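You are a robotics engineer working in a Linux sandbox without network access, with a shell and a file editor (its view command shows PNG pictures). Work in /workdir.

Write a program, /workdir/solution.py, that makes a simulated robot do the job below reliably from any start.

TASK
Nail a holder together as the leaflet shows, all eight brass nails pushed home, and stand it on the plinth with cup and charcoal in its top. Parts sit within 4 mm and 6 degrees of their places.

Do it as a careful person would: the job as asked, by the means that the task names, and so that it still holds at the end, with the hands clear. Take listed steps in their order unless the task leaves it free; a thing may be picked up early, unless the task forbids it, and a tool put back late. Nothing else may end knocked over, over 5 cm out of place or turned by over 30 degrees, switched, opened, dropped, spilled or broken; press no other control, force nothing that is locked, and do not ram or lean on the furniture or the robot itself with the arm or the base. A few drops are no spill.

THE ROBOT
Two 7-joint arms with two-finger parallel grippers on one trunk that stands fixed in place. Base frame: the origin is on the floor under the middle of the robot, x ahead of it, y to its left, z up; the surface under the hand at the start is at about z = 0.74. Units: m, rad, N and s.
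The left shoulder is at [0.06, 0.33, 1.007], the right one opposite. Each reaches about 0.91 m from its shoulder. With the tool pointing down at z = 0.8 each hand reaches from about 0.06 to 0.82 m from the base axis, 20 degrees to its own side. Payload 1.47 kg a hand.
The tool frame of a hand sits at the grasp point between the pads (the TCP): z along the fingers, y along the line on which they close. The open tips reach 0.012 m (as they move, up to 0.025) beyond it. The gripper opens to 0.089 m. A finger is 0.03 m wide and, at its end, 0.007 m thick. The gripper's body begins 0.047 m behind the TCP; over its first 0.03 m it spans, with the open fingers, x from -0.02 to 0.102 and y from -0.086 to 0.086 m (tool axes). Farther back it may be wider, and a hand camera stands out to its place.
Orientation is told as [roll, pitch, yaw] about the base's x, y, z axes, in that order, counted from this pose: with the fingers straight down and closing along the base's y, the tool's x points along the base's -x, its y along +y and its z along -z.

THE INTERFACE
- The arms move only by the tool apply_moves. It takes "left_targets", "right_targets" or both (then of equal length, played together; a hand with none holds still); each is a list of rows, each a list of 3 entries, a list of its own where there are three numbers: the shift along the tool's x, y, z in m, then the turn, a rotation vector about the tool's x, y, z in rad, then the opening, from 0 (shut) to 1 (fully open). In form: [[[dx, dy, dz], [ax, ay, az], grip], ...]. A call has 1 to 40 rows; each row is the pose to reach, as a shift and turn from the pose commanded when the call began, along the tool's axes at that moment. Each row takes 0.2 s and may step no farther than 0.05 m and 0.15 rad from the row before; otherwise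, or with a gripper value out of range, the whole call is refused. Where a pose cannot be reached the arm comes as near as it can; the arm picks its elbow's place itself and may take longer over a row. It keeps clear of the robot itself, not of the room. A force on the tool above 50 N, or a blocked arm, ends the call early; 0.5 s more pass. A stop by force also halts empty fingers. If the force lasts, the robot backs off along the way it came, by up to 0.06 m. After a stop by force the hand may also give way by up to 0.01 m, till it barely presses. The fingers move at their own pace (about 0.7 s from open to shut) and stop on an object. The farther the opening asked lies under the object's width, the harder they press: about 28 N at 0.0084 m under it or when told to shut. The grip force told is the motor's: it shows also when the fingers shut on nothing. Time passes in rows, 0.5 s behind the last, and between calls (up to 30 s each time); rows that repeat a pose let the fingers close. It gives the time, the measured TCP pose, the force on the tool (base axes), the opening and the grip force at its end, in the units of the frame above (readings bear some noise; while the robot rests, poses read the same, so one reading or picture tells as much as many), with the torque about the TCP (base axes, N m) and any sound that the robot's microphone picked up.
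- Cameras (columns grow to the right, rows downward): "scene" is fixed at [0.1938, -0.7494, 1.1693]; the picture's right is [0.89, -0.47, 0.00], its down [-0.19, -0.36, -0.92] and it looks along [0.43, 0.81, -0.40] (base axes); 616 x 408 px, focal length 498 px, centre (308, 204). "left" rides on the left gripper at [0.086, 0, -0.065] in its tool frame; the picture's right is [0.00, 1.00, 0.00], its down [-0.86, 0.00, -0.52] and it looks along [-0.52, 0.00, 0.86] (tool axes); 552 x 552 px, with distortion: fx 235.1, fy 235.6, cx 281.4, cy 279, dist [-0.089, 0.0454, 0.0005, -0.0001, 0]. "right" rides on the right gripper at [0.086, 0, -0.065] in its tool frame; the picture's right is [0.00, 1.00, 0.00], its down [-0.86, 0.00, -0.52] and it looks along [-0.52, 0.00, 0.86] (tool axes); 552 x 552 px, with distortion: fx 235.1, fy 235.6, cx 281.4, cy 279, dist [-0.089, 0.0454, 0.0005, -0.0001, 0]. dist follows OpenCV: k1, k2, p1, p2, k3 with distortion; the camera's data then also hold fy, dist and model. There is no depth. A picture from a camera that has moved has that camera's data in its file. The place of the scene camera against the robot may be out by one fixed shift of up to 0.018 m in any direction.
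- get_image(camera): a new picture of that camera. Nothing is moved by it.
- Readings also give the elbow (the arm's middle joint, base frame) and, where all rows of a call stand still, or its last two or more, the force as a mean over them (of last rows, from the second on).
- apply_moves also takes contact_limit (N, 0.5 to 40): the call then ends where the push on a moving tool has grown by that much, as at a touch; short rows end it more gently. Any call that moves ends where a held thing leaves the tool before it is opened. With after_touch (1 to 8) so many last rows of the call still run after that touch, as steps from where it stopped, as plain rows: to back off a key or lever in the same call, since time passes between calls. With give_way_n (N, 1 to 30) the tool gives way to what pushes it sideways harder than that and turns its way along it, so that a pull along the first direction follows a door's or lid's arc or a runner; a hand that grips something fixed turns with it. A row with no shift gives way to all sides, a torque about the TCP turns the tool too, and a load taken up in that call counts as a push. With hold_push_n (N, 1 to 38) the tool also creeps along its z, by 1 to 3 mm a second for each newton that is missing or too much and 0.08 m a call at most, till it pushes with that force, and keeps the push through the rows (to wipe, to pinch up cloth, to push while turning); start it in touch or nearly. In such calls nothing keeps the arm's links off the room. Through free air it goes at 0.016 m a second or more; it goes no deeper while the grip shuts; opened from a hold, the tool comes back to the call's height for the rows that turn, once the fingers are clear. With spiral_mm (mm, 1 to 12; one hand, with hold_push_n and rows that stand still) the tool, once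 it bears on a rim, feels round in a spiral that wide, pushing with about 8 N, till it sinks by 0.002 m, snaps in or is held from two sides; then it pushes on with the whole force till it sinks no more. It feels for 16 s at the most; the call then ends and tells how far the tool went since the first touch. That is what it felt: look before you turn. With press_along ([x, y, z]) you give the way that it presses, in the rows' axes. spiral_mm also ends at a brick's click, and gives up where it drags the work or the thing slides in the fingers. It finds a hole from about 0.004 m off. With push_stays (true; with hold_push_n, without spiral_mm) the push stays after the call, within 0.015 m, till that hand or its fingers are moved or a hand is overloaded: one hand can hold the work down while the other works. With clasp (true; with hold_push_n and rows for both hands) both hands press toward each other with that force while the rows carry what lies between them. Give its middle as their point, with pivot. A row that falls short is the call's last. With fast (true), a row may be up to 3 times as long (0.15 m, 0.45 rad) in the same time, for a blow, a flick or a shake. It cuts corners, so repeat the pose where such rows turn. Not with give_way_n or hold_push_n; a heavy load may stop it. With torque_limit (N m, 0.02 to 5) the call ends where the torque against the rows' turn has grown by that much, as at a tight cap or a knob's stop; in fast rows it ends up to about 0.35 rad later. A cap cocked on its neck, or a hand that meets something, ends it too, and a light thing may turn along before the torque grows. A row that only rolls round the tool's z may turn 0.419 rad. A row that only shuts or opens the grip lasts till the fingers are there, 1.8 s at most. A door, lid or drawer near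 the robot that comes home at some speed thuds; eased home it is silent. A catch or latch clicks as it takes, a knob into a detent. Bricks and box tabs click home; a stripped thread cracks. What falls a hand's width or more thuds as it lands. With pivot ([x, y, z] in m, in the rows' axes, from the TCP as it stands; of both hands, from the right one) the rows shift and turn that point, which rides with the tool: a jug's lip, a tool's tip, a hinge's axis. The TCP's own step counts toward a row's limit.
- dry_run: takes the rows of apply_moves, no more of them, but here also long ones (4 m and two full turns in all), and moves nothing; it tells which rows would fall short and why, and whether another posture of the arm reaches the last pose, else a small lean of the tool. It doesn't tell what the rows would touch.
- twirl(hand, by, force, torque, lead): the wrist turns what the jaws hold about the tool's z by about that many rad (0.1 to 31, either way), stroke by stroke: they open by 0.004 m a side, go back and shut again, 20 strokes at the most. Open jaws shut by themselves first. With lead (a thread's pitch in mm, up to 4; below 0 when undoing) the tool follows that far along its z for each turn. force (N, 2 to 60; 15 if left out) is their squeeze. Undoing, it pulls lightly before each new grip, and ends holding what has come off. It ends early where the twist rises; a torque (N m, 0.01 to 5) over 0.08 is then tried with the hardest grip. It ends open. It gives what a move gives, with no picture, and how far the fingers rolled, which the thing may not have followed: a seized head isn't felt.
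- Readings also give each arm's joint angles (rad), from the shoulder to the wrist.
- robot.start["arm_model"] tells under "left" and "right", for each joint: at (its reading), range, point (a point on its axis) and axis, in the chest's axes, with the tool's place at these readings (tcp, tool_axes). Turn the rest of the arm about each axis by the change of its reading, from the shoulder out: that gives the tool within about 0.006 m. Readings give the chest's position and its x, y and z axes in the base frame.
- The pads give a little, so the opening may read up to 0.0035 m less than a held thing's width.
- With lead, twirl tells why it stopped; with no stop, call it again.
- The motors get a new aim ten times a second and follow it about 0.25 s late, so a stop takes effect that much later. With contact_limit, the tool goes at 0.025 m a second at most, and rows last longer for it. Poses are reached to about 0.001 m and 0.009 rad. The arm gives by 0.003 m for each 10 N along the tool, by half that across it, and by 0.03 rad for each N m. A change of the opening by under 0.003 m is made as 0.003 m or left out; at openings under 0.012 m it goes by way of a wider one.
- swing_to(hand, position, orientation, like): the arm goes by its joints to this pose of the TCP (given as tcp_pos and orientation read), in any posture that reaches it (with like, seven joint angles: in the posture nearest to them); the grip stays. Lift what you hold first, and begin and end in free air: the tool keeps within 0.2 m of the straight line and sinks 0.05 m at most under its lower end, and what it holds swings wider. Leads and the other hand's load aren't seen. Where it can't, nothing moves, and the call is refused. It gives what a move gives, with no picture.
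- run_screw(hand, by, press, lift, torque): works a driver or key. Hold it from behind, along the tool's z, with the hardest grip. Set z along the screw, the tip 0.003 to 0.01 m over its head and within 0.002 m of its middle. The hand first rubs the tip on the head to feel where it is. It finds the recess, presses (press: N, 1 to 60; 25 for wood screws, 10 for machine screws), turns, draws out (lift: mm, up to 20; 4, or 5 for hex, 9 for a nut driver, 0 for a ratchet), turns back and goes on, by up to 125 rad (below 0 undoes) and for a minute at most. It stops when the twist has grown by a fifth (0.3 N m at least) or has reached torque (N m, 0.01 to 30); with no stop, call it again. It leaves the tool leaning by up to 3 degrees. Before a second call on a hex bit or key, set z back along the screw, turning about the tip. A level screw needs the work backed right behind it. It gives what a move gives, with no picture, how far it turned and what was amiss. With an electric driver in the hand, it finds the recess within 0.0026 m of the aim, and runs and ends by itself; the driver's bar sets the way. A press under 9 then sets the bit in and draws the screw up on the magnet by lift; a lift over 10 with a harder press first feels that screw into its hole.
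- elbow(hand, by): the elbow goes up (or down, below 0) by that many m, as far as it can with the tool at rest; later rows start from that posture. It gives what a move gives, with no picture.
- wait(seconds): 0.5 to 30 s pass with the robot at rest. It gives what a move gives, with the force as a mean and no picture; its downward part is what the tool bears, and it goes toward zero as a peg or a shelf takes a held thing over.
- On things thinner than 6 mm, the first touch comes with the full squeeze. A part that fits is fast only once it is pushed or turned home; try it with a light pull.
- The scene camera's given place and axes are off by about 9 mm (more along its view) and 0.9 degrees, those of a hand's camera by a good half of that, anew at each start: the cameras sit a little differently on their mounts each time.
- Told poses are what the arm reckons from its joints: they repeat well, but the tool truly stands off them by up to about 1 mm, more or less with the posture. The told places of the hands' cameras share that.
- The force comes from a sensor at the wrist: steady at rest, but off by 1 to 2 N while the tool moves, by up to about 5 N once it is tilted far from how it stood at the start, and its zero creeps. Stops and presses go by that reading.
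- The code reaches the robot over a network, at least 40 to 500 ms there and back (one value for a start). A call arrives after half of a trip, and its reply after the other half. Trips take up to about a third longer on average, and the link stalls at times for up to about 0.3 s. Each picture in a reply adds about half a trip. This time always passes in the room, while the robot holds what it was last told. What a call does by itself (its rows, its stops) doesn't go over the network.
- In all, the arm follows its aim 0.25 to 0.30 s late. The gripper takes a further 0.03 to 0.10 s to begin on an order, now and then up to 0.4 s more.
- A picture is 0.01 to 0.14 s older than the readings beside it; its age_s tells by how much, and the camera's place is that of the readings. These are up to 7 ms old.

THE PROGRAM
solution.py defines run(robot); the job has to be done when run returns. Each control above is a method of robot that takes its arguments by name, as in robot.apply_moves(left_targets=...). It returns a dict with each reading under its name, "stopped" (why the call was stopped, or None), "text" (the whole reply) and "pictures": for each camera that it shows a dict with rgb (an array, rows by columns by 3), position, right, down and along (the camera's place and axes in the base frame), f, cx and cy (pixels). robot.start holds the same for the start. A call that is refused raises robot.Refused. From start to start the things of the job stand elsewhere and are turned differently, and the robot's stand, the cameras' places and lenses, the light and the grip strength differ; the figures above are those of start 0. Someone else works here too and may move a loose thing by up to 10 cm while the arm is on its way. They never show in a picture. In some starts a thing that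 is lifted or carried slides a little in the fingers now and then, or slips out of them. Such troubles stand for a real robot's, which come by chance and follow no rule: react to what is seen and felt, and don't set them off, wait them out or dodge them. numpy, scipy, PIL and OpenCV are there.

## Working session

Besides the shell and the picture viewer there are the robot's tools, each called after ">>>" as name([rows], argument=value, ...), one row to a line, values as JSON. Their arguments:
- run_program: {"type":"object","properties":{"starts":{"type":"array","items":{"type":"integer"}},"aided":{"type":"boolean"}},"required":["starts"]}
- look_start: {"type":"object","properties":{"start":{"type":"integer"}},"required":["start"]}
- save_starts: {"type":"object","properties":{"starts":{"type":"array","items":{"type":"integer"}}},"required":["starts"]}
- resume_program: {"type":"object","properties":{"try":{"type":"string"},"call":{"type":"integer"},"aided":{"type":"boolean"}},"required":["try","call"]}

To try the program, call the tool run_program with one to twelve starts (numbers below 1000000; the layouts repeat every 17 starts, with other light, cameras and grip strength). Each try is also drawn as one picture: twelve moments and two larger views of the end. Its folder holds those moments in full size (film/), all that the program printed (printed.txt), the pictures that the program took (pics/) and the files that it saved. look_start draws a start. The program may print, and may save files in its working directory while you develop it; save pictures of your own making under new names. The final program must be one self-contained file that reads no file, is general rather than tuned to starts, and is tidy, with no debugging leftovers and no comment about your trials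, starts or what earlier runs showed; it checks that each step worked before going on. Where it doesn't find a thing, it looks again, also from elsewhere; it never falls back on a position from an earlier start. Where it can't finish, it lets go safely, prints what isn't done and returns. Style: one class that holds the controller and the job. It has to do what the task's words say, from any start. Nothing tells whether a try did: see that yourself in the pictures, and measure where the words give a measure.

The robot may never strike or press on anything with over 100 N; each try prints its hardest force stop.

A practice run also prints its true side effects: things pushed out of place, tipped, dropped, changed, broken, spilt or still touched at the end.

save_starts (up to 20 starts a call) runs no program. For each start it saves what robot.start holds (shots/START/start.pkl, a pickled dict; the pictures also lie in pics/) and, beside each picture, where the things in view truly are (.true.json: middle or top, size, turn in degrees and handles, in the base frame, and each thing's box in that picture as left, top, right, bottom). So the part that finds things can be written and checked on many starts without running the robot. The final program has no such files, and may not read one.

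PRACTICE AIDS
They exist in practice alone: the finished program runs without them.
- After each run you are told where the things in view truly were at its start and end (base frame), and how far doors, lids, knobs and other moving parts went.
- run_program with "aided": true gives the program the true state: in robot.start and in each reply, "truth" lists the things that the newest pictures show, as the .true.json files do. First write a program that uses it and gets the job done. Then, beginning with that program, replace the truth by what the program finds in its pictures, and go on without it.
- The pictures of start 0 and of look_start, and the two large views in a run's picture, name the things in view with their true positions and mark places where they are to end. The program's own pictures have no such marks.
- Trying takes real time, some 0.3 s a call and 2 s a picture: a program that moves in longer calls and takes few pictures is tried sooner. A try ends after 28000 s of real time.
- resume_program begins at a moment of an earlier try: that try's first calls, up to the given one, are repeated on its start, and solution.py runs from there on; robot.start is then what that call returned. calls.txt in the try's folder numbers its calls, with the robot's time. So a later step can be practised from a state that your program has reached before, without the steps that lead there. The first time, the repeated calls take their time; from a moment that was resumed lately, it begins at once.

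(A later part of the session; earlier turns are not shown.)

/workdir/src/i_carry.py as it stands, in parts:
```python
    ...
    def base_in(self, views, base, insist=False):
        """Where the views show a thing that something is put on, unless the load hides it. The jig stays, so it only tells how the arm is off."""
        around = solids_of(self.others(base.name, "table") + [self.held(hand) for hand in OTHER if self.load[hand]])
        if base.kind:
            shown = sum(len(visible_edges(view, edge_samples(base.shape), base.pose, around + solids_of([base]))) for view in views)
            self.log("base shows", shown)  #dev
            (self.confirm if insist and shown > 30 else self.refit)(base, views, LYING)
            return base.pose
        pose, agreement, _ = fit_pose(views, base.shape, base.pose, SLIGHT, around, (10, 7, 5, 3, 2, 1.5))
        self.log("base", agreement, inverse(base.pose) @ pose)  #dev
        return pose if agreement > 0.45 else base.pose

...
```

```bash
cd /workdir; for r in runs/034_*; do echo $r; grep "refit holder\|base shows\|sits holder\|refit trough\|sits trough" $r/log.txt | awk '{printf "%s %s %s %s | ", $1,$3,$4,$5} END {print ""}' | sed 's/refit //g; s/base shows/bs/g'; done; cat dev/ov.py
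```

```text
runs/034_start108
#345 trough 0.7665 | #350 trough 0.7097 | #359 trough 0.6477 | #369 trough 0.641 | #373 trough 0.7529 | #382 sits trough 0.7945 | #656 holder 0.6854 | #667 holder 0.7236 | #667 bs 83 | #687 holder 0.7418 | #691 holder 0.7333 | #691 bs 61 | #697 bs 126 | #697 sits holder 0.6828 | #709 bs 307 | #709 holder 0.6902 | #715 bs 338 | #715 holder 0.8111 | #727 bs 133 | #734 bs 195 | 
runs/034_start119
#303 trough 0.7723 | #308 trough 0.703 | #317 trough 0.5796 | #328 trough 0.7712 | #335 sits trough 0.7728 | #603 holder 0.7202 | #613 holder 0.7033 | #613 bs 33 | #634 holder 0.7214 | #641 holder 0.71 | #641 bs 37 | #647 bs 155 | #647 sits holder 0.7122 | #661 bs 297 | #661 holder 0.6176 | #667 bs 327 | #667 holder 0.737 | #678 bs 126 | #685 bs 195 | 
runs/034_start120
#318 trough 0.7676 | #323 trough 0.706 | #332 trough 0.6261 | #345 trough 0.781 | #350 trough 0.6893 | #359 sits trough 0.7528 | #645 holder 0.7706 | #650 holder 0.7284 | #658 holder 0.7105 | #668 holder 0.6615 | #668 bs 164 | #684 holder 0.7109 | #689 holder 0.7542 | #689 bs 160 | #696 bs 178 | #696 sits holder 0.7533 | #725 bs 278 | #725 holder 0.7578 | #731 bs 307 | #731 holder 0.837 | #742 bs 122 | #749 bs 211 | 
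runs/034_start123
#293 trough 0.7407 | #298 trough 0.6869 | #307 trough 0.6237 | #318 trough 0.5762 | #323 trough 0.6834 | #333 sits trough 0.7634 | #756 holder 0.7522 | #769 holder 0.7415 | #769 bs 24 | #785 holder 0.694 | #796 holder 0.7306 | #796 bs 24 | #802 bs 147 | #802 sits holder 0.7113 | 
runs/034_start126
#292 trough 0.7532 | #297 trough 0.7662 | #305 trough 0.7015 | #315 trough 0.6677 | #322 sits trough 0.7772 | #590 holder 0.7214 | #601 holder 0.7522 | #601 bs 45 | #618 holder 0.7256 | #624 holder 0.7227 | #624 bs 47 | #630 bs 153 | #630 sits holder 0.7018 | #643 bs 303 | #643 holder 0.7681 | #649 bs 326 | #649 holder 0.7613 | #660 bs 129 | #667 bs 192 | 
runs/034_start128
#297 trough 0.8015 | #302 trough 0.7795 | #311 trough 0.5857 | #322 trough 0.6218 | #325 trough 0.7223 | #333 sits trough 0.7539 | #585 holder 0.6643 | #594 holder 0.5844 | #594 bs 0 | #610 holder 0.5248 | #611 holder 0.5287 | #618 holder 0.3043 | #625 holder 0.3716 | #626 holder 0.5616 | #634 holder 0.3824 | #641 holder 0.3726 | 
runs/034_start129
#314 trough 0.7101 | #319 trough 0.694 | #328 trough 0.6121 | #338 trough 0.6606 | #345 sits trough 0.8088 | #637 holder 0.6718 | #646 holder 0.6721 | #646 bs 46 | #663 holder 0.7244 | #667 holder 0.7129 | #667 bs 63 | #673 bs 148 | #673 sits holder 0.7021 | #686 bs 294 | #686 holder 0.6799 | #692 bs 330 | #692 holder 0.7375 | #703 bs 133 | #710 bs 210 | 
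runs/034_start130
#358 trough 0.7564 | #363 trough 0.7091 | #372 trough 0.5707 | #382 trough 0.7308 | #389 sits trough 0.7941 | #704 holder 0.7124 | #713 holder 0.7076 | #713 bs 54 | #732 holder 0.7112 | #737 holder 0.7333 | #737 bs 56 | #743 bs 146 | #743 sits holder 0.688 | #757 bs 328 | #757 holder 0.7585 | #763 bs 365 | #763 holder 0.7528 | #776 bs 134 | #783 bs 191 | 
runs/034_start133
#302 trough 0.7556 | #307 trough 0.7256 | #316 trough 0.5946 | #327 trough 0.6572 | #330 trough 0.6689 | #338 sits trough 0.7882 | #699 holder 0.6709 | #708 holder 0.6952 | #708 bs 53 | #727 holder 0.5804 | #732 holder 0.6476 | #732 bs 50 | #738 bs 149 | #738 sits holder 0.6746 | #751 bs 335 | #751 holder 0.7181 | #757 bs 350 | #757 holder 0.7507 | #768 bs 121 | #775 bs 218 | 
runs/034_start134
#334 trough 0.7772 | #339 trough 0.7203 | #348 trough 0.5938 | #358 trough 0.7297 | #365 sits trough 0.7764 | #698 holder 0.7638 | #708 holder 0.7309 | #708 bs 46 | #727 holder 0.6488 | #732 holder 0.7118 | #732 bs 36 | #738 bs 165 | #738 sits holder 0.6847 | #751 bs 284 | #751 holder 0.7423 | #757 bs 318 | #757 holder 0.7571 | #768 bs 130 | #775 bs 193 | 
runs/034_start74
#323 trough 0.6831 | #328 trough 0.6334 | #337 trough 0.5535 | #347 trough 0.6783 | #352 trough 0.6073 | #362 sits trough 0.7702 | #622 holder 0.6397 | #632 holder 0.5124 | #632 bs 45 | #651 holder 0.4455 | #655 holder 0.4951 | #655 bs 113 | #665 holder 0.3021 | #666 holder 0.575 | #675 holder 0.3382 | #681 holder 0.3528 | #702 holder 0.6797 | #707 holder 0.7778 | #714 holder 0.6728 | #723 holder 0.5538 | #726 holder 0.6588 | #729 bs 161 | #736 bs 177 | #736 sits holder 0.7319 | #748 bs 306 | #748 holder 0.6292 | #754 bs 325 | #754 holder 0.7524 | #768 bs 134 | #775 bs 195 | 
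runs/034_start91
#305 trough 0.7375 | #310 trough 0.6966 | #319 trough 0.6008 | #330 trough 0.6691 | #335 trough 0.7323 | #345 sits trough 0.7934 | #633 holder 0.6759 | #644 holder 0.6518 | #644 bs 58 | #664 holder 0.7181 | #670 holder 0.6395 | #670 bs 83 | #676 bs 148 | #676 sits holder 0.703 | #689 bs 278 | #689 holder 0.7176 | #695 bs 316 | #695 holder 0.7331 | #709 bs 131 | #716 bs 197 | 
exec(open('/workdir/dev/lib.py').read())
# ov.py run cols size idx[:name,name][@u,v,h] ...   overlays what the program believed
def shape_of(n):
    k=KINDS.get(n.rstrip(' 0123456789')); return k.shape if k else {'jig':JIG}.get(n)
run=sorted(glob.glob('/workdir/runs/'+sys.argv[1]))[-1]; ims=[]; lab=[]
for a in sys.argv[4:]:
    win=None
    if '@' in a: a,w=a.split('@'); win=w
    i,_,names=a.partition(':'); p=pickle.load(open('%s/p%03d.pkl'%(run,int(i)),'rb')); v=view_of(p)
    T=dict(p['things']); T.update({l[0]:p['aim'][h]@l[1] for h,l in p['load'].items() if l})
    items=[(shape_of(n),q) for n,q in T.items() if names and any(n.startswith(x) for x in names.split(',')) and shape_of(n)]
    if win and win[0] in 'lr':
        c=carry(p['aim'][LEFT if win[0]=='l' else RIGHT],[0,0,0.028]); win=[*project(v,c),float(win[1:])*MM/norm(c-v.camera[:3,3])*v.focal[0]]
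    elif win: win=list(map(float,win.split(',')))
    ims.append(overlay(v,items,int(sys.argv[3]),window=win,gamma=float(os.environ.get('G',0.8)))); lab.append(i+' '+p['cam'][0]+' '+p['name'])
sheet(ims,int(sys.argv[2]),labels=lab)
```

```bash
cd /workdir; dev/L 034_start128 581 642 200 | grep -v "refused\|STATE"; cat dev/tr.py; cat dev/lib.py
```

```text
#581 1161s pic 74 r look<looks_at
#581 1161s refit plinth 0.7595 <[553.8 -187.2 739.6] [0.1 -0.1 102.8]> by [0.2703 0.0151 0.3031] [0.0878 0.0898 -0.0055] 8
#581 1161s === STEP stand the holder on the plinth
#581 1161s fetch holder right 1.1 g9 right 1.3 g9
#582 1167s swing l <[420.7 299.3 960.1] [0 0 179.9]> e [0.7 -0.7 0.1] F [-0.4 0.2 -0.3] w 0 23.2 q [0.1 -0.4 -0 2.4 -0 1.1 0.1]
#583 1170s swing r <[512 -5.1 881.7] [0 -20.1 -179.9]> e [-0.3 0.4 0.5] F [-0.6 0.4 0] w 88.9 0 q [0.5 0.6 0.1 1.4 0.1 1.4 0.5]
#584 1171s move r <[512.2 -5.5 866.7] [0 -20.1 -179.9]> e [-0.1 0 0.5] F [-0.6 0.5 0.1] w 88.9 0
#585 1171s pic 75 r take<fetch
#585 1171s refit holder 0.6643 <[533.8 -3.6 801.1] [0 -0.1 -0]> by [0.4945 1.8775 0.3339] [0.0026 -0.0115 -0.0971] 12
#586 1173s move r <[512.6 -3.9 866.6] [0 -20.1 -179.9]> e [-0.2 -0.3 0.1] F [-0.7 0.6 0.4] w 88.9 0.1
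#587 1176s move r <[513.1 -3.7 826.5] [0 -20.1 -179.9]> e [0.3 -0.1 -0] F [-0.6 0 0.2] w 88.9 0.1
#588 1178s move r <[513 -3.8 826.1] [0 -20.1 -179.9]> e [0.2 -0.2 -0.4] F [-0.9 0.2 0.3] w 82.1 28.1
#589 1182s move r <[512.4 -3.6 921.8] [0 -20.1 -179.9]> e [-0.4 0 0.3] F [-0.4 0.4 -2.1] w 82.1 27.9
#590 1184s move r <[512.6 -3.5 936] [0 -20.2 -179.9]> e [-0.2 0.1 -0.5] F [-0.4 0.4 -2.3] w 82.1 27.6
#591 1188s swing r <[517.6 -105.2 970.2] [-40.8 7.2 -133.5]> e [-0.2 -0 -0.2] F [-0.1 0.3 -1.9] w 82.1 28 q [-0 0.4 0.3 1.7 0.5 1.5 -0.8]
#592 1190s swing r <[559.5 -212 870.3] [-0.2 70.2 -77.6]> e [0 -0.2 -0] F [-0.2 0.2 -2.1] w 82.1 27.9 q [-0.5 0.7 0.4 1.8 0.9 1.4 -2.4]
#593 1192s move r <[559.6 -212 855.1] [-0.1 70.1 -77.4]> e [0.1 -0.2 -0.2] F [0 0.7 -1.9] w 82.1 27.5
#594 1192s pic 76 r place<persist
#594 1192s refit holder 0.5844 <[558.5 -207.4 884.1] [-24.3 -87.3 127.6]> by [0.7917 -0.1314 -21.9115] [0.1663 -2.5537 -1.3125] 27
#594 1192s base shows 0
#594 1192s refit plinth 0 <[553.8 -187.2 739.6] [0.1 -0.1 102.8]> by [0 0 0] [0 0 0] 25
#594 1192s TROUBLE FORCED plinth 
#595 1196s swing r <[399.6 -450.3 989.8] [0 -0.1 -45]> e [-0.4 -0.3 -0.2] F [-0.7 0.6 -1.9] w 82.1 28.2 q [0 -0.4 -0.3 2.4 -0.1 1.2 -2.6]
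#596 1199s move l <[419.9 300 960.1] [0.1 -0 179.9]> e [-0.1 0 0.1] F [-0.3 0.2 0.1] w 88.9 0.1
#597 1202s swing l <[588.5 -125.7 914.9] [15.1 19 179.5]> e [0.4 1 0.1] F [-0.6 0.4 0.3] w 88.9 0.1 q [0.7 0.5 0 1.6 -0 0.6 0.7]
#598 1202s pic 77 l look<looks_at
#599 1206s swing l <[543.1 -90 931.7] [11.3 -3.8 -110.7]> e [0.4 -0.4 0.1] F [-0.4 0.3 0.2] w 88.9 0.1 q [0.7 0.5 -0 1.6 0 0.9 1.9]
#600 1206s pic 78 l look<looks_at
#601 1209s swing l <[418.6 -66.5 914] [12.1 21 163.7]> e [-0.3 0.1 -0.3] F [-0.3 -0.1 0.3] w 88.9 0.1 q [0.8 0.1 0 2.3 -0 0.4 0.5]
#602 1209s pic 79 l look<looks_at
#603 1212s swing r <[330.2 -579.8 1010.3] [-0.1 -0.1 -90.1]> e [0.2 0.2 0.3] F [-0.5 0.8 -1.9] w 82.1 27.8 q [-0.6 -0.4 -0.1 2.3 -0 1.2 -2.3]
#604 1214s swing l <[466.5 -231.5 931.1] [11.6 -2.7 -129.4]> e [0.2 -0 -0.3] F [-0.7 0.3 0.2] w 88.9 0 q [1 0.7 -0 1.3 0 1 1.8]
#605 1214s pic 80 l look<looks_at
#606 1218s swing l <[533.9 -204.5 914.2] [-9.5 21.9 106.9]> e [-0.1 -0.2 0.1] F [-0.5 0.2 0.1] w 88.9 0.2 q [0.8 0.6 0.1 1.5 -0.1 0.6 -0.4]
#607 1218s pic 81 l look<looks_at
#607 1218s found plinth 0.868 <[552.8 -187.3 739.4] [0 0 102.8]> [0.87 0.87 0.4 0.23 0.26 0.41 0.24 0 0.83 0.83 0.83 0.83 0.83 0.83 0.83 0.83 0.83 0.83 0.83 0.11 0.02 0.83 0.32 0.1 0.83 0.02 0.02 0.12
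#608 1218s pic 82 r inspect<recover
#609 1235s swing l <[274.8 -294.5 1159.8] [59.5 -11.4 -156.5]> e [-0.3 -0 -0.5] F [-0.8 0.2 0.1] w 88.9 0.1 q [1.2 0 0.1 2 0.2 0.1 1.6]
#610 1235s pic 83 l look<inspect
#610 1235s refit holder 0.5248 <[332.2 -550.5 1006.9] [2.1 1.6 91.1]> by [0.6929 2.2747 8.3455] [1.33 -18.9533 -0.1228] 53
#610 1235s fetch holder right 0.0 g276 left 1.0 g71
#611 1235s pic 84 r hand_over<fetch
#611 1235s refit holder 0.5287 <[330.1 -543.4 1016.9] [2 -2.3 95.5]> by [7.0771 -2.2103 -9.9313] [0.1196 3.8953 -4.3644] 27
#612 1244s move l <[275.3 -294.6 1159.6] [59.5 -11.3 -156.5]> e [0.2 -0.1 -0.7] F [-0.9 0.4 0.1] w 22 0.2
#613 1247s swing l <[420 170.7 960] [0 -0 135]> e [0 0.7 0] F [-0.9 0.3 0.3] w 22 0.1 q [0.5 -0.2 -0.1 2.3 -0 1.1 -0.3]
#614 1249s swing r <[344.5 -465.4 836.1] [-12.1 18.9 -103.7]> e [0.3 0.3 0.1] F [-0.6 0.8 -1.7] w 82.1 28.2 q [-0.5 -0.1 -0.1 2.5 0.3 1 -2.1]
#614 1249s unlike [0.12 0 -0.12 -0 -0.01 0 0.01]
#615 1252s swing l <[295.6 -266.6 892.1] [70.6 -11.3 176.1]> e [0.2 -0.3 -0] F [-0.5 0.8 0] w 22 0.1 q [0.8 0.4 0.2 2 2.1 0.7 -0.8]
#616 1252s pic 85 l hand_over<fetch
#617 1255s move l <[365.4 -298.6 867.1] [70.5 -11.2 176.1]> e [0.3 0.7 -0.7] F [-0.6 0.5 0] w 22 0.1
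#618 1255s pic 86 l hand_over<fetch
#618 1255s refit holder 0.3043 <[349.9 -423.6 853.9] [9.1 -22.3 87]> by [9.4299 -5.1515 4.7685] [-1.219 -0.6556 -4.8998] 25
#618 1255s TROUBLE the holder isn't to be seen in the right hand 
#619 1258s move l <[361.2 -280.1 873.7] [70.6 -11.2 176.1]> e [-0.7 0.2 0.5] F [-0.5 0.4 -0.1] w 22 0
#620 1262s swing l <[420.1 299.9 960] [-0.1 -0.1 135.1]> e [0.1 -0.1 0] F [-0.3 0.2 0] w 22 0.2 q [0.1 -0.4 0 2.4 0 1.1 -0.7]
#621 1262s pic 87 r inspect<recover
#622 1265s move l <[420.1 299.9 960] [-0.1 -0.1 135.1]> e [0.1 -0.1 0] F [-0.4 0.3 0.1] w 88.9 0.1
#623 1268s swing l <[325.5 -326.9 1005] [-32 -17.3 -4.7]> e [-0.4 -0.5 -0.4] F [-0.8 0.6 0] w 88.9 0 q [1 0.4 0.2 1.7 -0.1 0.4 -2.1]
#624 1269s move l <[332.1 -343.2 996] [-32 -17.3 -4.7]> e [-0.4 -0.3 -0.2] F [-0.7 0.5 0] w 88.9 0
#625 1269s pic 88 l look<inspect
#625 1269s refit holder 0.3716 <[351.6 -447.6 850.2] [11.4 -21.6 82.5]> by [-13.4853 1.2554 -0.5698] [-0.4565 -0.8655 -0.701] 53
#625 1269s fetch holder right 0.0 g276 left 1.6 g30
#626 1269s pic 89 r hand_over<fetch
#626 1269s refit holder 0.5616 <[353.3 -435.1 856] [12.5 -17.4 82.7]> by [0.1802 -0.3113 -1.6981] [0.2942 -5.1585 -0.2142] 27
#627 1277s move l <[332.6 -343.2 995.7] [-32.1 -17.3 -4.6]> e [0.1 -0.3 -0.5] F [-0.8 0.6 0.1] w 21.6 0
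#628 1278s move l <[322.4 -317.8 1010.1] [-32.1 -17.3 -4.6]> e [-0.2 0.3 0] F [-0.7 0.3 0.2] w 21.6 0
#629 1280s swing l <[420 170.3 959.6] [-0.1 -0.1 0.2]> e [0 0.3 -0.4] F [-0.3 0.4 0.2] w 21.6 0.1 q [0.9 -0.3 -0.4 2.3 -0.1 1.1 -2.6]
#630 1282s swing r <[298.9 -441.5 842.8] [-24.2 39.1 -105.9]> e [-0.4 -0.4 -0.3] F [-0.1 0.7 -1.6] w 82.1 27.4 q [-0.6 0.1 -0.2 2.4 0.4 1.4 -2.4]
#630 1282s unlike [0.14 0.01 -0.14 -0.01 0.01 0.01 -0.02]
#631 1285s swing l <[361.4 -247.8 926.5] [25.4 37.5 108.5]> e [0.1 -0 -0.3] F [-0.1 0.6 0.1] w 21.6 0.1 q [0.8 0.4 0.2 1.8 1 0.7 -1.2]
#632 1285s pic 90 l hand_over<fetch
#633 1287s move l <[373.1 -323.3 950.5] [25.2 37.5 108.3]> e [0 0.6 -0.7] F [-0.5 0.3 -0.1] w 21.6 0
#634 1287s pic 91 l hand_over<fetch
#634 1287s refit holder 0.3824 <[305.3 -421.2 864.9] [25.9 -38.4 74.1]> by [-6.4434 -0.8183 4.8896] [-0.7723 2.1921 5.8984] 25
#634 1287s TROUBLE the holder isn't to be seen in the right hand 
#635 1291s move l <[373.4 -323.9 986] [25.1 37.5 108.3]> e [0.3 -0 -0.2] F [-0.7 0.6 0] w 21.6 0.1
#636 1293s swing l <[419.7 300.5 959.5] [0 0.2 -179.8]> e [-0.3 0.5 -0.5] F [-0.5 0.3 0] w 21.6 0.1 q [0.1 -0.4 -0 2.4 -0 1.1 0.1]
#637 1293s pic 92 r inspect<recover
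#638 1296s move l <[420.2 300.2 959.6] [-0.2 0.1 -180]> e [0.2 0.2 -0.4] F [-0.8 0.2 0.2] w 88.6 0.1
#639 1298s swing l <[287.2 -302.4 969.2] [-39.9 29.2 48.7]> e [-0.7 -0.5 0.1] F [-1.4 0.3 0.4] w 88.6 0 q [1.1 0.3 0.1 2 -0.1 -0.1 -0.8]
#640 1299s move l <[288.5 -302 959] [-39.8 29.4 48.8]> e [0.6 -0.1 -0.1] F [-0.5 0.3 0.6] w 88.6 0.1
#641 1299s pic 93 l look<inspect
#641 1299s refit holder 0.3726 <[307.2 -421.4 869.4] [22.7 -36.1 80.9]> by [-3.7479 -0.4339 1.2111] [0.1255 -2.0355 1.7833] 53
#641 1299s aside holder right 0 276
#642 1304s move l <[287.8 -301.8 969.3] [-39.8 29.5 48.8]> e [-0.1 0.1 0.2] F [-0.5 0.4 0.1] w 88.6 0
import pickle,sys
run=sys.argv[1]; key=sys.argv[2]
for i in sys.argv[3:]:
    p=pickle.load(open('/workdir/runs/%s/p%03d.pkl'%(run,int(i)),'rb'))
    print(i,[{k:v for k,v in t.items() if k not in('box','name','handles')} for t in p['truth'] or [] if key in t['name']])
import glob,pickle,sys,time,os
for f in sorted(glob.glob('/workdir/src/[a-z]_*.py')): pass
exec(''.join(open(f).read() for f in sorted(glob.glob('/workdir/src/[a-z]_*.py'))))
np.set_printoptions(suppress=True,linewidth=200)
def load(run): return [pickle.load(open(f,'rb')) for f in sorted(glob.glob(run+'/p[0-9]*.pkl'))]
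def overlay(view,items,S=600,pad=15,gamma=0.7,others=(),window=None,spacing=2*MM):
    uv=[]; sol=sum((solids_at(s,p) for s,p in items),[])+list(others)
    for s,p in items:
        sm=edge_samples(s,spacing); i=visible_edges(view,sm,p,sol); uv.append(project(view,carry(p,sm.points[i])))
    uv=np.vstack(uv) if uv else np.zeros((0,2))
    if window is not None: c=np.array(window[:2]); h=window[2]
    elif len(uv): c=(uv.min(0)+uv.max(0))/2; h=(uv.max(0)-uv.min(0)).max()/2+pad
    else: c=np.array([276,276]); h=276
    k=S/(2*h); im=cv2.warpAffine((255*(view.rgb[:,:,::-1]/255.)**gamma).astype(np.uint8),np.array([[k,0,-(c[0]-h)*k],[0,k,-(c[1]-h)*k]]),(S,S),flags=cv2.INTER_CUBIC)
    for q in (uv-c+h)*k: cv2.circle(im,(int(q[0]*8),int(q[1]*8)),7,(255,255,0),-1,cv2.LINE_AA,3)
    return im
def sheet(ims,cols,name='tmp/m.png',labels=None):
    ims=[np.ascontiguousarray(i) for i in ims]
    if labels is not None:
        for i,l in zip(ims,labels): cv2.putText(i,str(l),(4,16),0,0.5,(0,255,255),1,cv2.LINE_AA)
    H=max(i.shape[0] for i in ims); W=max(i.shape[1] for i in ims)
    ims=[cv2.copyMakeBorder(i,0,H-i.shape[0],0,W-i.shape[1],0) for i in ims]
    while len(ims)%cols: ims.append(np.zeros_like(ims[0]))
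    cv2.imwrite('/workdir/'+name,np.vstack([np.hstack(ims[i:i+cols]) for i in range(0,len(ims),cols)]))
def shapefit(make,par,pose,views,spread,mount=None,reaches=(5,4,3,2,2,1.5,1.5),perview=False,others=(),pspread=3.0):
    names=list(par); p0=np.array([par[n] for n in names],float); n=len(names)
    base=make(**par); sm=edge_samples(base,2*MM); E=base.edges[sm.edge]
    sp=np.r_[spread,[pspread*MM]*n,[0.005]*3+[0.01]*3 if mount is not None else [1e-7]*6,([0.0003]*3+[0.001]*3)*len(views) if perview else []]
    x=np.zeros(len(sp)); cams=[v.camera.copy() for v in views]; cache={}
    def shp(x):
        key=x[6:6+n].tobytes()
        if key not in cache: cache[key]=make(**dict(zip(names,p0+x[6:6+n]/MM)))
        return cache[key]
    def pts(x):
        C=shp(x).corners; return carry(pose@nudge(x),C[E[:,0]]*(1-sm.part)+C[E[:,1]]*sm.part)
    def cam(x,k): return cams[k]@nudge(x[6+n:12+n])@(nudge(x[12+n+6*k:]) if perview else np.eye(4))
    for reach in reaches:
        P=pts(x); T=pose@nudge(x); obs=[]; sm.points=carry(inverse(T),P)
        for k,v in enumerate(views):
            v.camera=cam(x,k); i=visible_edges(v,sm,T,solids_at(shp(x),T)+list(others))
            if len(i): obs.append((k,i)+find_edges(v,P[i],sm.along[i]@T[:3,:3].T,reach))
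        def mis(x):
            P=pts(x); return np.concatenate([dot(project(views[k],P[i],cam(x,k))-f,a) for k,i,f,a,w in obs])
        w=np.concatenate([o[4] for o in obs]); x=solve(mis,w,sp,reach*0.6,x); r=mis(x)
    print('n',len(r),'score',(w*np.exp(-r*r)).mean().round(3),'med',np.median(abs(r[w>0.5])).round(3))
    for k,v in enumerate(views): v.camera=cam(x,k)
    out={k:round(float(v),2) for k,v in zip(names,p0+x[6:6+n]/MM)}; T=pose@nudge(x)
    print(out,(T[:3,3]/MM).round(1),(rotvec(T)/DEG).round(2)); 
    if mount is not None: print('mount',(x[6+n:12+n]*1000).round(2))
    return out,T
MOUNT = shift(0.0868, 0.0007, -0.0643) @ turn(y=-31.1 * DEG) @ turn(z=90 * DEG)
def survey_run(s): return sorted(glob.glob('/workdir/runs/00[567]_start%d'%s))[-1]
def all_truth(P):
    out=[]
    for p in P:
        for t in p['truth'] or []:
            if not any(t['name']==u['name'] and norm(np.array(t['centre'])-u['centre'])<0.004 for u in out): out.append(t)
    return out
def view_of(p,corr=None,margin=None):
    v=make_view(p,inverse(p['tool'])@told_camera(p),inverse(told_camera(p))@p['camera'] if corr is None else corr,p['width'],(margin or 2.5)*MM); v.hand=p['cam']
    if 'widths' in p: o=OTHER[v.hand]; v.partner=solids_of([hand_at(p['aim'][o],p['widths'][o])])
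    return v
def survey(s):
    P=load(survey_run(s)); C=pickle.load(open('/workdir/tmp/cal.pkl','rb'))[s]
    return [view_of(p,C[p['cam']][1]) for p in P],C[LEFT][0],all_truth(P)
def true_things(T,J):
    o=[('jig',JIG,J)]
    for t in T:
        c=t['centre']; B=shift(c[0],c[1],0.74); y=t.get('yaw',0)*DEG; n=t['name']
        if n=='small plinth': o.append(('plinth',PLINTH,B@turn(z=y)))
        if n=='tin cup': o.append(('cup',CUP,B@turn(z=y)))
        if n=='charcoal tablet': o.append(('charcoal',CHARCOAL,B))
        if n=='nail block': o.append(('nail block',NAIL_BLOCK,B@turn(z=y+np.pi/2)))
        if n=='slotted block': o.append(('slotted',SLOTTED_BLOCK,B@turn(z=y)))
        if n=='panel rest': o.append(('rack',RACK,B@turn(z=y+np.pi/2)))
        if n=='leaflet': o.append(('leaflet',LEAFLET,B@turn(z=y+np.pi/2)@shift(-0.0975)))
        if n=='drilled side panel': o.append(('side',SIDE_PANEL,B@turn(z=y+np.pi)@SIDE_REST))
        if n=='drilled keyhole panel': o.append(('face',FACE_PANEL,B@turn(z=y+np.pi)@FACE_REST))
    return o
def known_solids(s,V,J,T):
    O=true_things(T,J)
    if not any(o[0]=='leaflet' for o in O):
        c=J[:2,3]; p=search(V,LEAFLET,shift(z=0.74),c+(0.05,-0.15),c+(0.25,0.15),np.arange(-10,11,2)*DEG,1,5*MM)[0][1]
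        O.append(('leaflet',LEAFLET,fit_pose(V,LEAFLET,p,[0.01,0.01,0.001,0.002,0.002,0.1],solids_at(JIG,J))[0]))
    return O,sum((solids_at(o[1],o[2]) for o in O),[])
class _Fake:
    def __init__(s,n): s.start=pickle.load(open('/workdir/shots/%d/start.pkl'%n,'rb'))
def offline_job(s):
    self=Job(_Fake(s)); O=pickle.load(open('/workdir/tmp/O%d.pkl'%s,'rb')); n={}
    SH={'jig':JIG,'plinth':PLINTH,'cup':CUP,'charcoal':CHARCOAL,'nail block':NAIL_BLOCK,'slotted':SLOTTED_BLOCK,'rack':RACK,'leaflet':LEAFLET,'side':SIDE_PANEL,'face':FACE_PANEL}
    for k,p in O:
        n[k]=n.get(k,0)+1
        self.note({'side':'side panel %d'%n[k],'face':'keyhole panel %d'%n[k],'slotted':'slotted block'}.get(k,k),SH[k],p@CHARCOAL_REST if k=='charcoal' else p)
    self.note('borders',BORDERS,self.things['jig'].pose)
    for i,p in enumerate(pickle.load(open('/workdir/tmp/N%d.pkl'%s,'rb'))): self.note('nail %d'%(i+1),NAIL,p)
    return self
Job.log=lambda *a:None
def eul(p): return '%s %s'%((p[:3,3]/MM).round(),(Rotation.from_matrix((p@DOWN)[:3,:3]).as_euler('xyz')/DEG).round())
def restored(path):
    import io
    d = {k: v for k, v in globals().items() if isinstance(v, SimpleNamespace) and k.isupper()}
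    for k, v in KINDS.items():
        d['kind ' + k] = v
        for i, g in enumerate(v.all_grips): d['grip %s %d' % (k, i)] = g
    class U(pickle.Unpickler):
        def persistent_load(s, k): return d[k]
    self = Job.__new__(Job); vars(self).update(U(open(path,'rb')).load()); return self
```

```bash
cd /workdir; python3 dev/tr.py 034_start128 panel 75 76 83 86 | cut -c1-700; python3 dev/ov.py 034_start128 3 500 75:holder 76:holder 82:holder 83:holder 86:holder 95:holder
```

```text
75 [{'centre': [0.534, -0.042, 0.801], 'size': [0.152, 0.066, 0.008], 'yaw': 175.0, 'tilt': 90, 'foot_top_z': [0.768, 0.834]}, {'centre': [0.534, 0.033, 0.801], 'size': [0.152, 0.066, 0.008], 'yaw': -176.0, 'tilt': 90, 'foot_top_z': [0.768, 0.834]}, {'centre': [0.534, -0.004, 0.833], 'size': [0.158, 0.096, 0.008], 'yaw': 180.0, 'tilt': 4, 'foot_top_z': [0.825, 0.842]}, {'centre': [0.534, -0.004, 0.769], 'size': [0.158, 0.096, 0.008], 'yaw': 180.0, 'tilt': 176, 'foot_top_z': [0.761, 0.778]}, {'centre': [0.569, 0.403, 0.75], 'size': [0.21, 0.09, 0.02], 'yaw': -100.0, 'tilt': 0, 'foot_top_z': [0.74, 0.76]}]
76 [{'centre': [0.59, -0.18, 0.871], 'size': [0.152, 0.066, 0.008], 'yaw': -116.0, 'tilt': 95, 'foot_top_z': [0.792, 0.95]}, {'centre': [0.518, -0.197, 0.871], 'size': [0.152, 0.066, 0.008], 'yaw': -42.0, 'tilt': 86, 'foot_top_z': [0.792, 0.951]}, {'centre': [0.561, -0.22, 0.876], 'size': [0.158, 0.096, 0.008], 'yaw': -84.0, 'tilt': 87, 'foot_top_z': [0.797, 0.955]}, {'centre': [0.547, -0.158, 0.868], 'size': [0.158, 0.096, 0.008], 'yaw': -79.0, 'tilt': 100, 'foot_top_z': [0.789, 0.946]}, {'centre': [0.569, 0.403, 0.75], 'size': [0.21, 0.09, 0.02], 'yaw': -100.0, 'tilt': 0, 'foot_top_z': [0.74, 0.76]}]
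83 [{'centre': [0.367, -0.557, 0.992], 'size': [0.152, 0.066, 0.008], 'yaw': -95.0, 'tilt': 91, 'foot_top_z': [0.944, 1.04]}, {'centre': [0.293, -0.557, 0.992], 'size': [0.152, 0.066, 0.008], 'yaw': -85.0, 'tilt': 89, 'foot_top_z': [0.944, 1.04]}, {'centre': [0.33, -0.563, 1.024], 'size': [0.158, 0.096, 0.008], 'yaw': -90.0, 'tilt': 16, 'foot_top_z': [0.999, 1.049]}, {'centre': [0.33, -0.55, 0.961], 'size': [0.158, 0.096, 0.008], 'yaw': -90.0, 'tilt': 172, 'foot_top_z': [0.945, 0.976]}]
86 [{'centre': [0.383, -0.445, 0.82], 'size': [0.152, 0.066, 0.008], 'yaw': -112.0, 'tilt': 104, 'foot_top_z': [0.754, 0.885]}, {'centre': [0.311, -0.432, 0.834], 'size': [0.152, 0.066, 0.008], 'yaw': -101.0, 'tilt': 99, 'foot_top_z': [0.767, 0.902]}, {'centre': [0.35, -0.455, 0.854], 'size': [0.158, 0.096, 0.008], 'yaw': -108.0, 'tilt': 36, 'foot_top_z': [0.798, 0.911]}, {'centre': [0.344, -0.422, 0.8], 'size': [0.158, 0.096, 0.008], 'yaw': -106.0, 'tilt': 150, 'foot_top_z': [0.751, 0.849]}]
```

View /workdir/tmp/m.png

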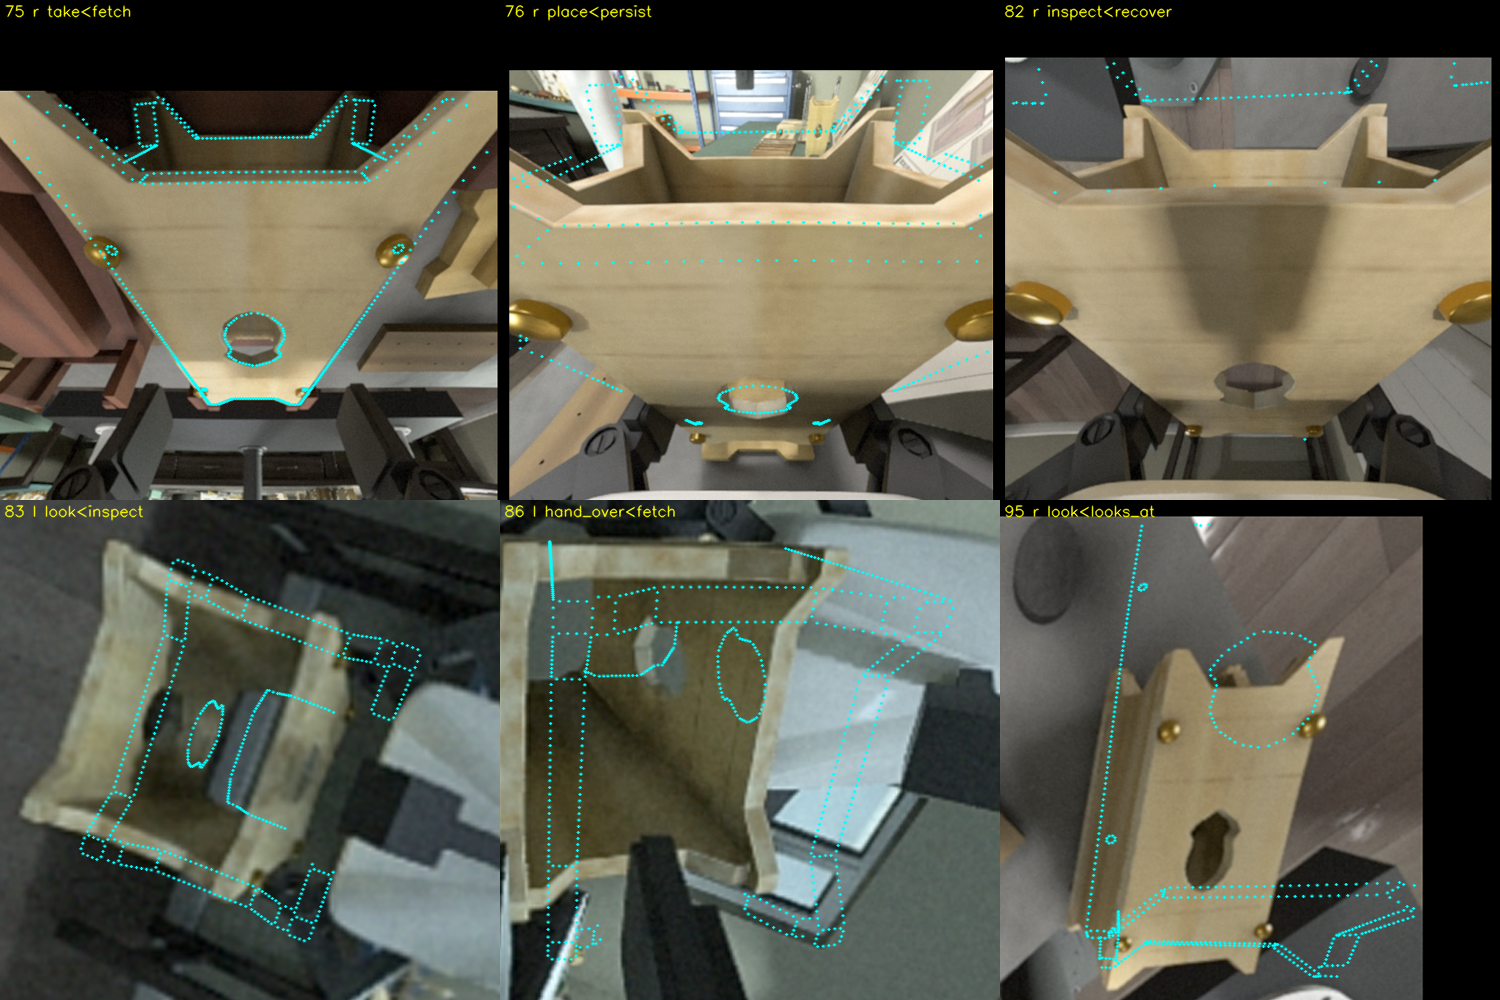

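```bash
cd /workdir; cat src/e_fallen.py; dev/G 034_start74 615 740 200 | grep -v "  press\|push?\|pinch?"; grep " pic " runs/034_start74/log.txt | sed -n 76,100p | awk '{printf "%s:%s%s %s | ", $1,$5,$6,$7}'
```

```text
# Fallen things in pictures. They may lie in any way, so their edges are first found in space.

def edge_planes(view, items):
    """For each pixel, the normal of the plane through the eye and the edge there, at most 1 long. Known edges are left out."""
    gx, gy = cv2.Sobel(view.tone, -1, 1, 0) / 8, cv2.Sobel(view.tone, -1, 0, 1) / 8
    xx, yy, xy = (cv2.GaussianBlur(dot(a, b), (0, 0), 0.8) for a, b in ((gx, gx), (gy, gy), (gx, gy)))
    angle = np.arctan2(2 * xy, xx - yy) / 2
    strength = view.free * np.hypot(xx - yy, 2 * xy) / (cv2.dilate(xx + yy, np.ones((5, 5))) + 0.001)
    for item in items:
        samples = edge_samples(item.shape, max(item.size / 300, MM))
        for pixel in project(view, carry(item.pose, samples.points[visible_edges(view, samples, item.pose, solids_of(items))])):
            cv2.circle(strength, pixel.round().astype(int).tolist(), 2, 0, -1)
    pixels = ground_grid((0, 0), angle.shape[::-1], 1)
    normals = unit(np.cross(rays_of(view, pixels), rays_of(view, pixels + np.dstack([-np.sin(angle), np.cos(angle)]))))
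    return (normals.reshape(angle.shape + (3,)) * np.sqrt(strength)[..., None]).astype(np.float32)


def edge_cloud(views, planes, items, low, high):
    """Points in free air at which the views agree on an edge, and the directions of these edges."""
    cloud = []
    for z in TABLE_TOP + np.arange(4, 190, 3) * MM:
        points = at_height(ground_grid(low, high, 2 * MM), z)
        normals = np.stack([sample(image, project(view, points)) / (1 + (norm(points - view.camera[:3, 3])[..., None] / 0.4) ** 8)
                            for view, image in zip(views, planes)], 2)
        votes = dot(normals, normals).sum(2)
        points, normals, votes = points[votes > 1.5], normals[votes > 1.5], votes[votes > 1.5]
        spread, axes = np.linalg.eigh(normals.transpose(0, 2, 1) @ normals)
        cloud.append(np.c_[points, axes[:, :, 0], votes - 100 * spread[:, 0]][gaps(points, items) > 3 * MM])
    cloud = np.vstack(cloud)
    cloud = cloud[np.argsort(-cloud[:, 6])[:2000]]
    return cloud[:, :3], cloud[:, 3:6]


def air_at(points, items):
    """How far points are from the things, below 0 inside them. The stands have slots and count as hollow."""
    return np.minimum(gaps(points, [item for item in items if item.name not in STANDS]), gaps(points, items).clip(0))


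def poses_from(rotations, positions):
    poses = np.tile(np.eye(4), (len(positions), 1, 1))
    poses[:, :3, :3], poses[:, :3, 3] = rotations, positions
    return poses


def frames_on(points, directions, count, chance):
    """Poses on edges chosen by chance, with x along the edge."""
    pick = chance.integers(len(points), size=count)
    x = directions[pick] * chance.choice((-1, 1), (count, 1))
    y = unit(np.cross(x, chance.normal(size=(count, 3))))
    return poses_from(np.stack([x, y, np.cross(x, y)], 2), points[pick])


def search_fallen(views, shape, items, low, high, chance):
    """The likeliest poses of a shape that lies in any way among the known things, between two corners."""
    planes = [edge_planes(view, items) for view in views]
    maps = [distance_transform_edt(norm(image) < 0.75, return_indices=True) for image in planes]
    maps = [np.dstack([unit(image)[tuple(index)] * view.free[..., None], distance]).astype(np.float32)
            for view, image, (distance, index) in zip(views, planes, maps)]
    cloud, samples = edge_cloud(views, planes, items, low, high), edge_samples(shape)
    if not len(cloud[0]):
        return []
    few, cell = np.linspace(0, len(samples.points) - 1, 90).astype(int), 5 * MM
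    grid = np.array([at_height(ground_grid(low, high, cell), TABLE_TOP + z) for z in np.arange(-0.03, 0.2, cell)])
    air = air_at(grid, items)

    def merits(poses, blur):
        turned, total, weights = poses[:, :3, :3].transpose(0, 2, 1), 0, 0.5
        points, along = samples.points[few] @ turned + poses[:, None, :3, 3], samples.along[few] @ turned
        for view, image in zip(views, maps):
            edge, toward = sample(image, project(view, points)), view.camera[:3, 3] - poses[:, :3, 3]
            facing = (samples.faces[few] @ (turned @ toward[..., None])[..., 0].T).max(1).T > 0
            miss = (edge[..., 3] / blur) ** 2 + (dot(edge[..., :3], along) / (0.1 + 0.02 * blur)) ** 2
            weight = norm(edge[..., :3]) / (1 + (norm(toward)[:, None] / 0.35) ** 8)
            total, weights = total + (weight * facing * np.exp(-miss)).mean(1), weights + weight.mean(1)
        lowest = map_coordinates(air, (points - grid[0, 0, 0]).T[::-1] / cell, order=1, mode="nearest").min(0)
        return total / weights / (1 + (lowest / MM / (blur + 3)) ** 4)

    def best_of(poses, merit, count):
        rivals = ((cdist(poses[:, :3, 3], poses[:, :3, 3]) < 15 * MM) & (merit > merit[:, None])).sum(1)
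        return poses[np.argsort(-merit * 0.95 ** rivals)[:count]]

    batches = (frames_on(*cloud, 4000, chance) @ np.linalg.inv(frames_on(samples.points, samples.along, 4000, chance)) for _ in range(20))
    kept = np.vstack([poses[np.argsort(-merits(poses, 7))[:60]] for poses in batches])
    kept = best_of(kept, merits(kept, 7), 360)
    for blur in (7, 6, 5, 5, 4, 4, 3, 3, 2.5, 2.5, 2, 2):
        steps = (chance.normal(0, blur * MM / 2, (len(kept), 30, 6)) * np.linspace(0, 1.4, 30)[:, None]).reshape(-1, 6)
        turns = Rotation.from_rotvec(1.5 * steps[:, 3:] / norm(shape.corners).mean()).as_matrix()
        poses = np.repeat(kept, 30, 0) @ poses_from(turns, steps[:, :3])
        merit = merits(poses, blur).reshape(-1, 30)
        kept = best_of(poses[30 * np.arange(len(kept)) + merit.argmax(1)], merit.max(1), int(0.8 * len(kept)))
    return list(kept)


def weighed_fit(views, shape, pose, spread, items, trust):
    """A fitted pose and its merit, which is low if the shape is mostly hidden, floats or sticks in something."""
    around, samples = solids_of(items), edge_samples(shape, 5 * MM)
    pose, agreement, _ = fit_pose(views, shape, pose, spread, around, (4, 3, 2, 1.5))
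    seen, unscreened = (sum(len(visible_edges(view, samples, pose, solids_at(shape, pose) + screens)) for view in views)
                        for screens in (around, []))
    lowest = air_at(carry(pose, np.vstack([shape.corners, samples.points, core_of(shape)])), items).min()
    twin = any(item.shape is shape and norm(item.pose[:3, 3] - pose[:3, 3]) < 5 * MM for item in items)
    share = seen / max(unscreened, 1.5 * len(samples.points))
    return pose, 0 if twin else trust * agreement * share ** 0.3 / (1 + (lowest / (6 * MM)) ** 4)
#618 1164s refit plinth 0.76 <[434.8 -163.6 740.3] [0 0 78]> by[-0.13 0.15 0.25] [-0.00 0.00 0.10] 7
#618 1164s === STEP stand the holder on the plinth
#618 1164s fetch holder right 1.1 g9 right 2.2 g9
#622 1172s refit holder 0.63 <[434.5 -4.9 801.8] [-0.1 0.3 0.1]> by[0.90 -0.23 -0.55] [0.07 0.01 0.10] 14
#632 1192s refit holder 0.51 <[429.4 -169.2 888.1] [-91.7 -83.1 172.2]> by[8.76 -4.55 -10.01] [0.09 0.46 -7.22] 27
#632 1192s base shows 45
#632 1192s refit plinth 0.79 <[434.7 -164.5 739.5] [0.1 0.1 77.8]> by[-0.11 -0.88 -0.74] [-0.08 0.14 -0.12] 6
#632 1192s TROUBLE FORCED plinth 
#648 1215s found plinth 0.78 <[434.7 -163.5 740] [0.1 0.1 78]> [0.79 0.79 0.37 0.26 0.19 0.18 0.31 0 0.75 0.75 0.75 0.75 0.75 0.75 0.75 0.75 0.75 0.75 0.75 0.01 0.75 0.33 0.75 0.02 0.33 0.75 0.02 0.29
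#651 1230s refit holder 0.44 <[350.2 -552.6 996.7] [-0.2 -10.5 47.3]> by[-4.39 -0.63 5.81] [-1.12 -9.82 4.95] 53
#651 1230s fetch holder right 0.0 g276 right 3.2 g276
#655 1242s refit holder 0.49 <[436.1 -160.1 884] [-9.4 -89.7 87.4]> by[7.85 -0.93 1.33] [-0.04 -0.27 -0.19] 27
#655 1242s base shows 113
#655 1242s refit plinth 0.52 <[430.6 -164.7 739.6] [0.1 0.2 78.7]> by[-4.11 -1.24 -0.37] [-0.10 -0.04 0.71] 19
#658 1247s TROUBLE the holder doesn't come to rest where it should 
#665 1259s refit holder 0.30 <[401.6 -286.1 984.3] [-16 -69.2 153]> by[-22.15 2.87 -31.96] [-0.73 49.86 1.81] 53
#665 1259s fetch holder right 0.0 g276 left 0.8 g43
#666 1259s refit holder 0.57 <[382.1 -274.8 954] [0.7 -12.8 142.1]> by[-0.36 -2.88 -1.61] [-0.28 -7.49 0.29] 27
#675 1279s refit holder 0.33 <[624.6 -275.1 884.8] [-57.3 -41.7 119.7]> by[-13.13 9.97 10.46] [-3.70 -3.24 9.33] 25
#675 1279s TROUBLE the holder isn't to be seen in the right hand 
#681 1289s refit holder 0.35 <[615.7 -272.7 887.1] [-54.7 -37.8 124]> by[-7.21 4.12 5.70] [0.65 -2.98 3.25] 53
#681 1289s aside holder right 0 276
#699 1321s found holder 0.61 <[558.4 -229.9 780.9] [-179.9 -3.6 140.4]> [0.05 0 0 0 0 0 0 0.16 0.05 0.19 0.11 0.02 0 0 0 0 0 0 0 0 0 0 0 0 0.15 0.61 0.21 0.61 0.17 0.2 0.16 0.18 0.17 0.19 0.61 0.23 0.
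#699 1321s fetch holder right 0.0 g14 left 0.8 g28
#702 1343s refit holder 0.67 <[559 -229.5 780.7] [-179.9 -3.6 140.5]> by[0.57 0.37 -0.26] [-0.00 -0.00 0.03] 12
#707 1351s refit holder 0.77 <[558.2 -229.8 820] [-179.9 -3.3 140.4]> by[-0.28 0.01 0.23] [0.02 0.26 0.08] 7
#714 1362s refit holder 0.67 <[360.4 -430.9 885.7] [164.6 -19.4 98]> by[0.53 -0.43 -0.24] [0.10 -0.02 0.51] 25
#723 1379s refit holder 0.55 <[435.8 -161.5 873.7] [-56.6 -89.6 -43.9]> by[1.93 -0.39 2.59] [0.16 0.33 -1.57] 18
#726 1385s refit holder 0.65 <[435.8 -162 873.4] [-75.6 -88.7 -25.2]> by[-1.16 0.91 0.58] [0.96 -0.04 0.30] 53
#729 1396s base shows 161
#729 1396s refit plinth 0.73 <[428.4 -163 740.8] [0.1 0.2 76.1]> by[-6.26 0.52 0.76] [-0.05 -0.03 -1.81] 10
#736 1409s base shows 177
#736 1409s refit plinth 0.63 <[427.8 -162.5 741.9] [0.1 0.2 76]> by[-0.58 0.41 1.16] [0.01 -0.04 -0.10] 14
#736 1409s sits holder 0.73 <[-1.8 -0.6 -0.2] [-0.4 -0 -0.2]>
#736 1409s === STEP hang the cup in the holder
#736 1409s fetch cup right 0.2 g14 right 0.4 g14
#739 1415s refit cup 0.64 <[442.1 -293.6 738.6] [0 0.1 30.4]> by[-0.87 1.10 -0.78] [0.00 0.07 -0.57] 13
#616:75r look<looks_at | #618:76r look<looks_at | #622:77r take<fetch | #632:78r place<persist | #639:79l look<looks_at | #641:80l look<looks_at | #643:81l look<looks_at | #646:82l look<looks_at | #648:83l look<looks_at | #649:84r inspect<recover | #651:85l look<inspect | #655:86r place<persist | #662:87r inspect<recover | #665:88l look<inspect | #666:89r hand_over<fetch | #673:90l hand_over<fetch | #675:91l hand_over<fetch | #678:92r inspect<recover | #681:93l look<inspect | #691:94r look<looks_at | #693:95r look<looks_at | #695:96r look<looks_at | #697:97r look<looks_at | #699:98r look<looks_at | #702:99r take<fetch | 
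```

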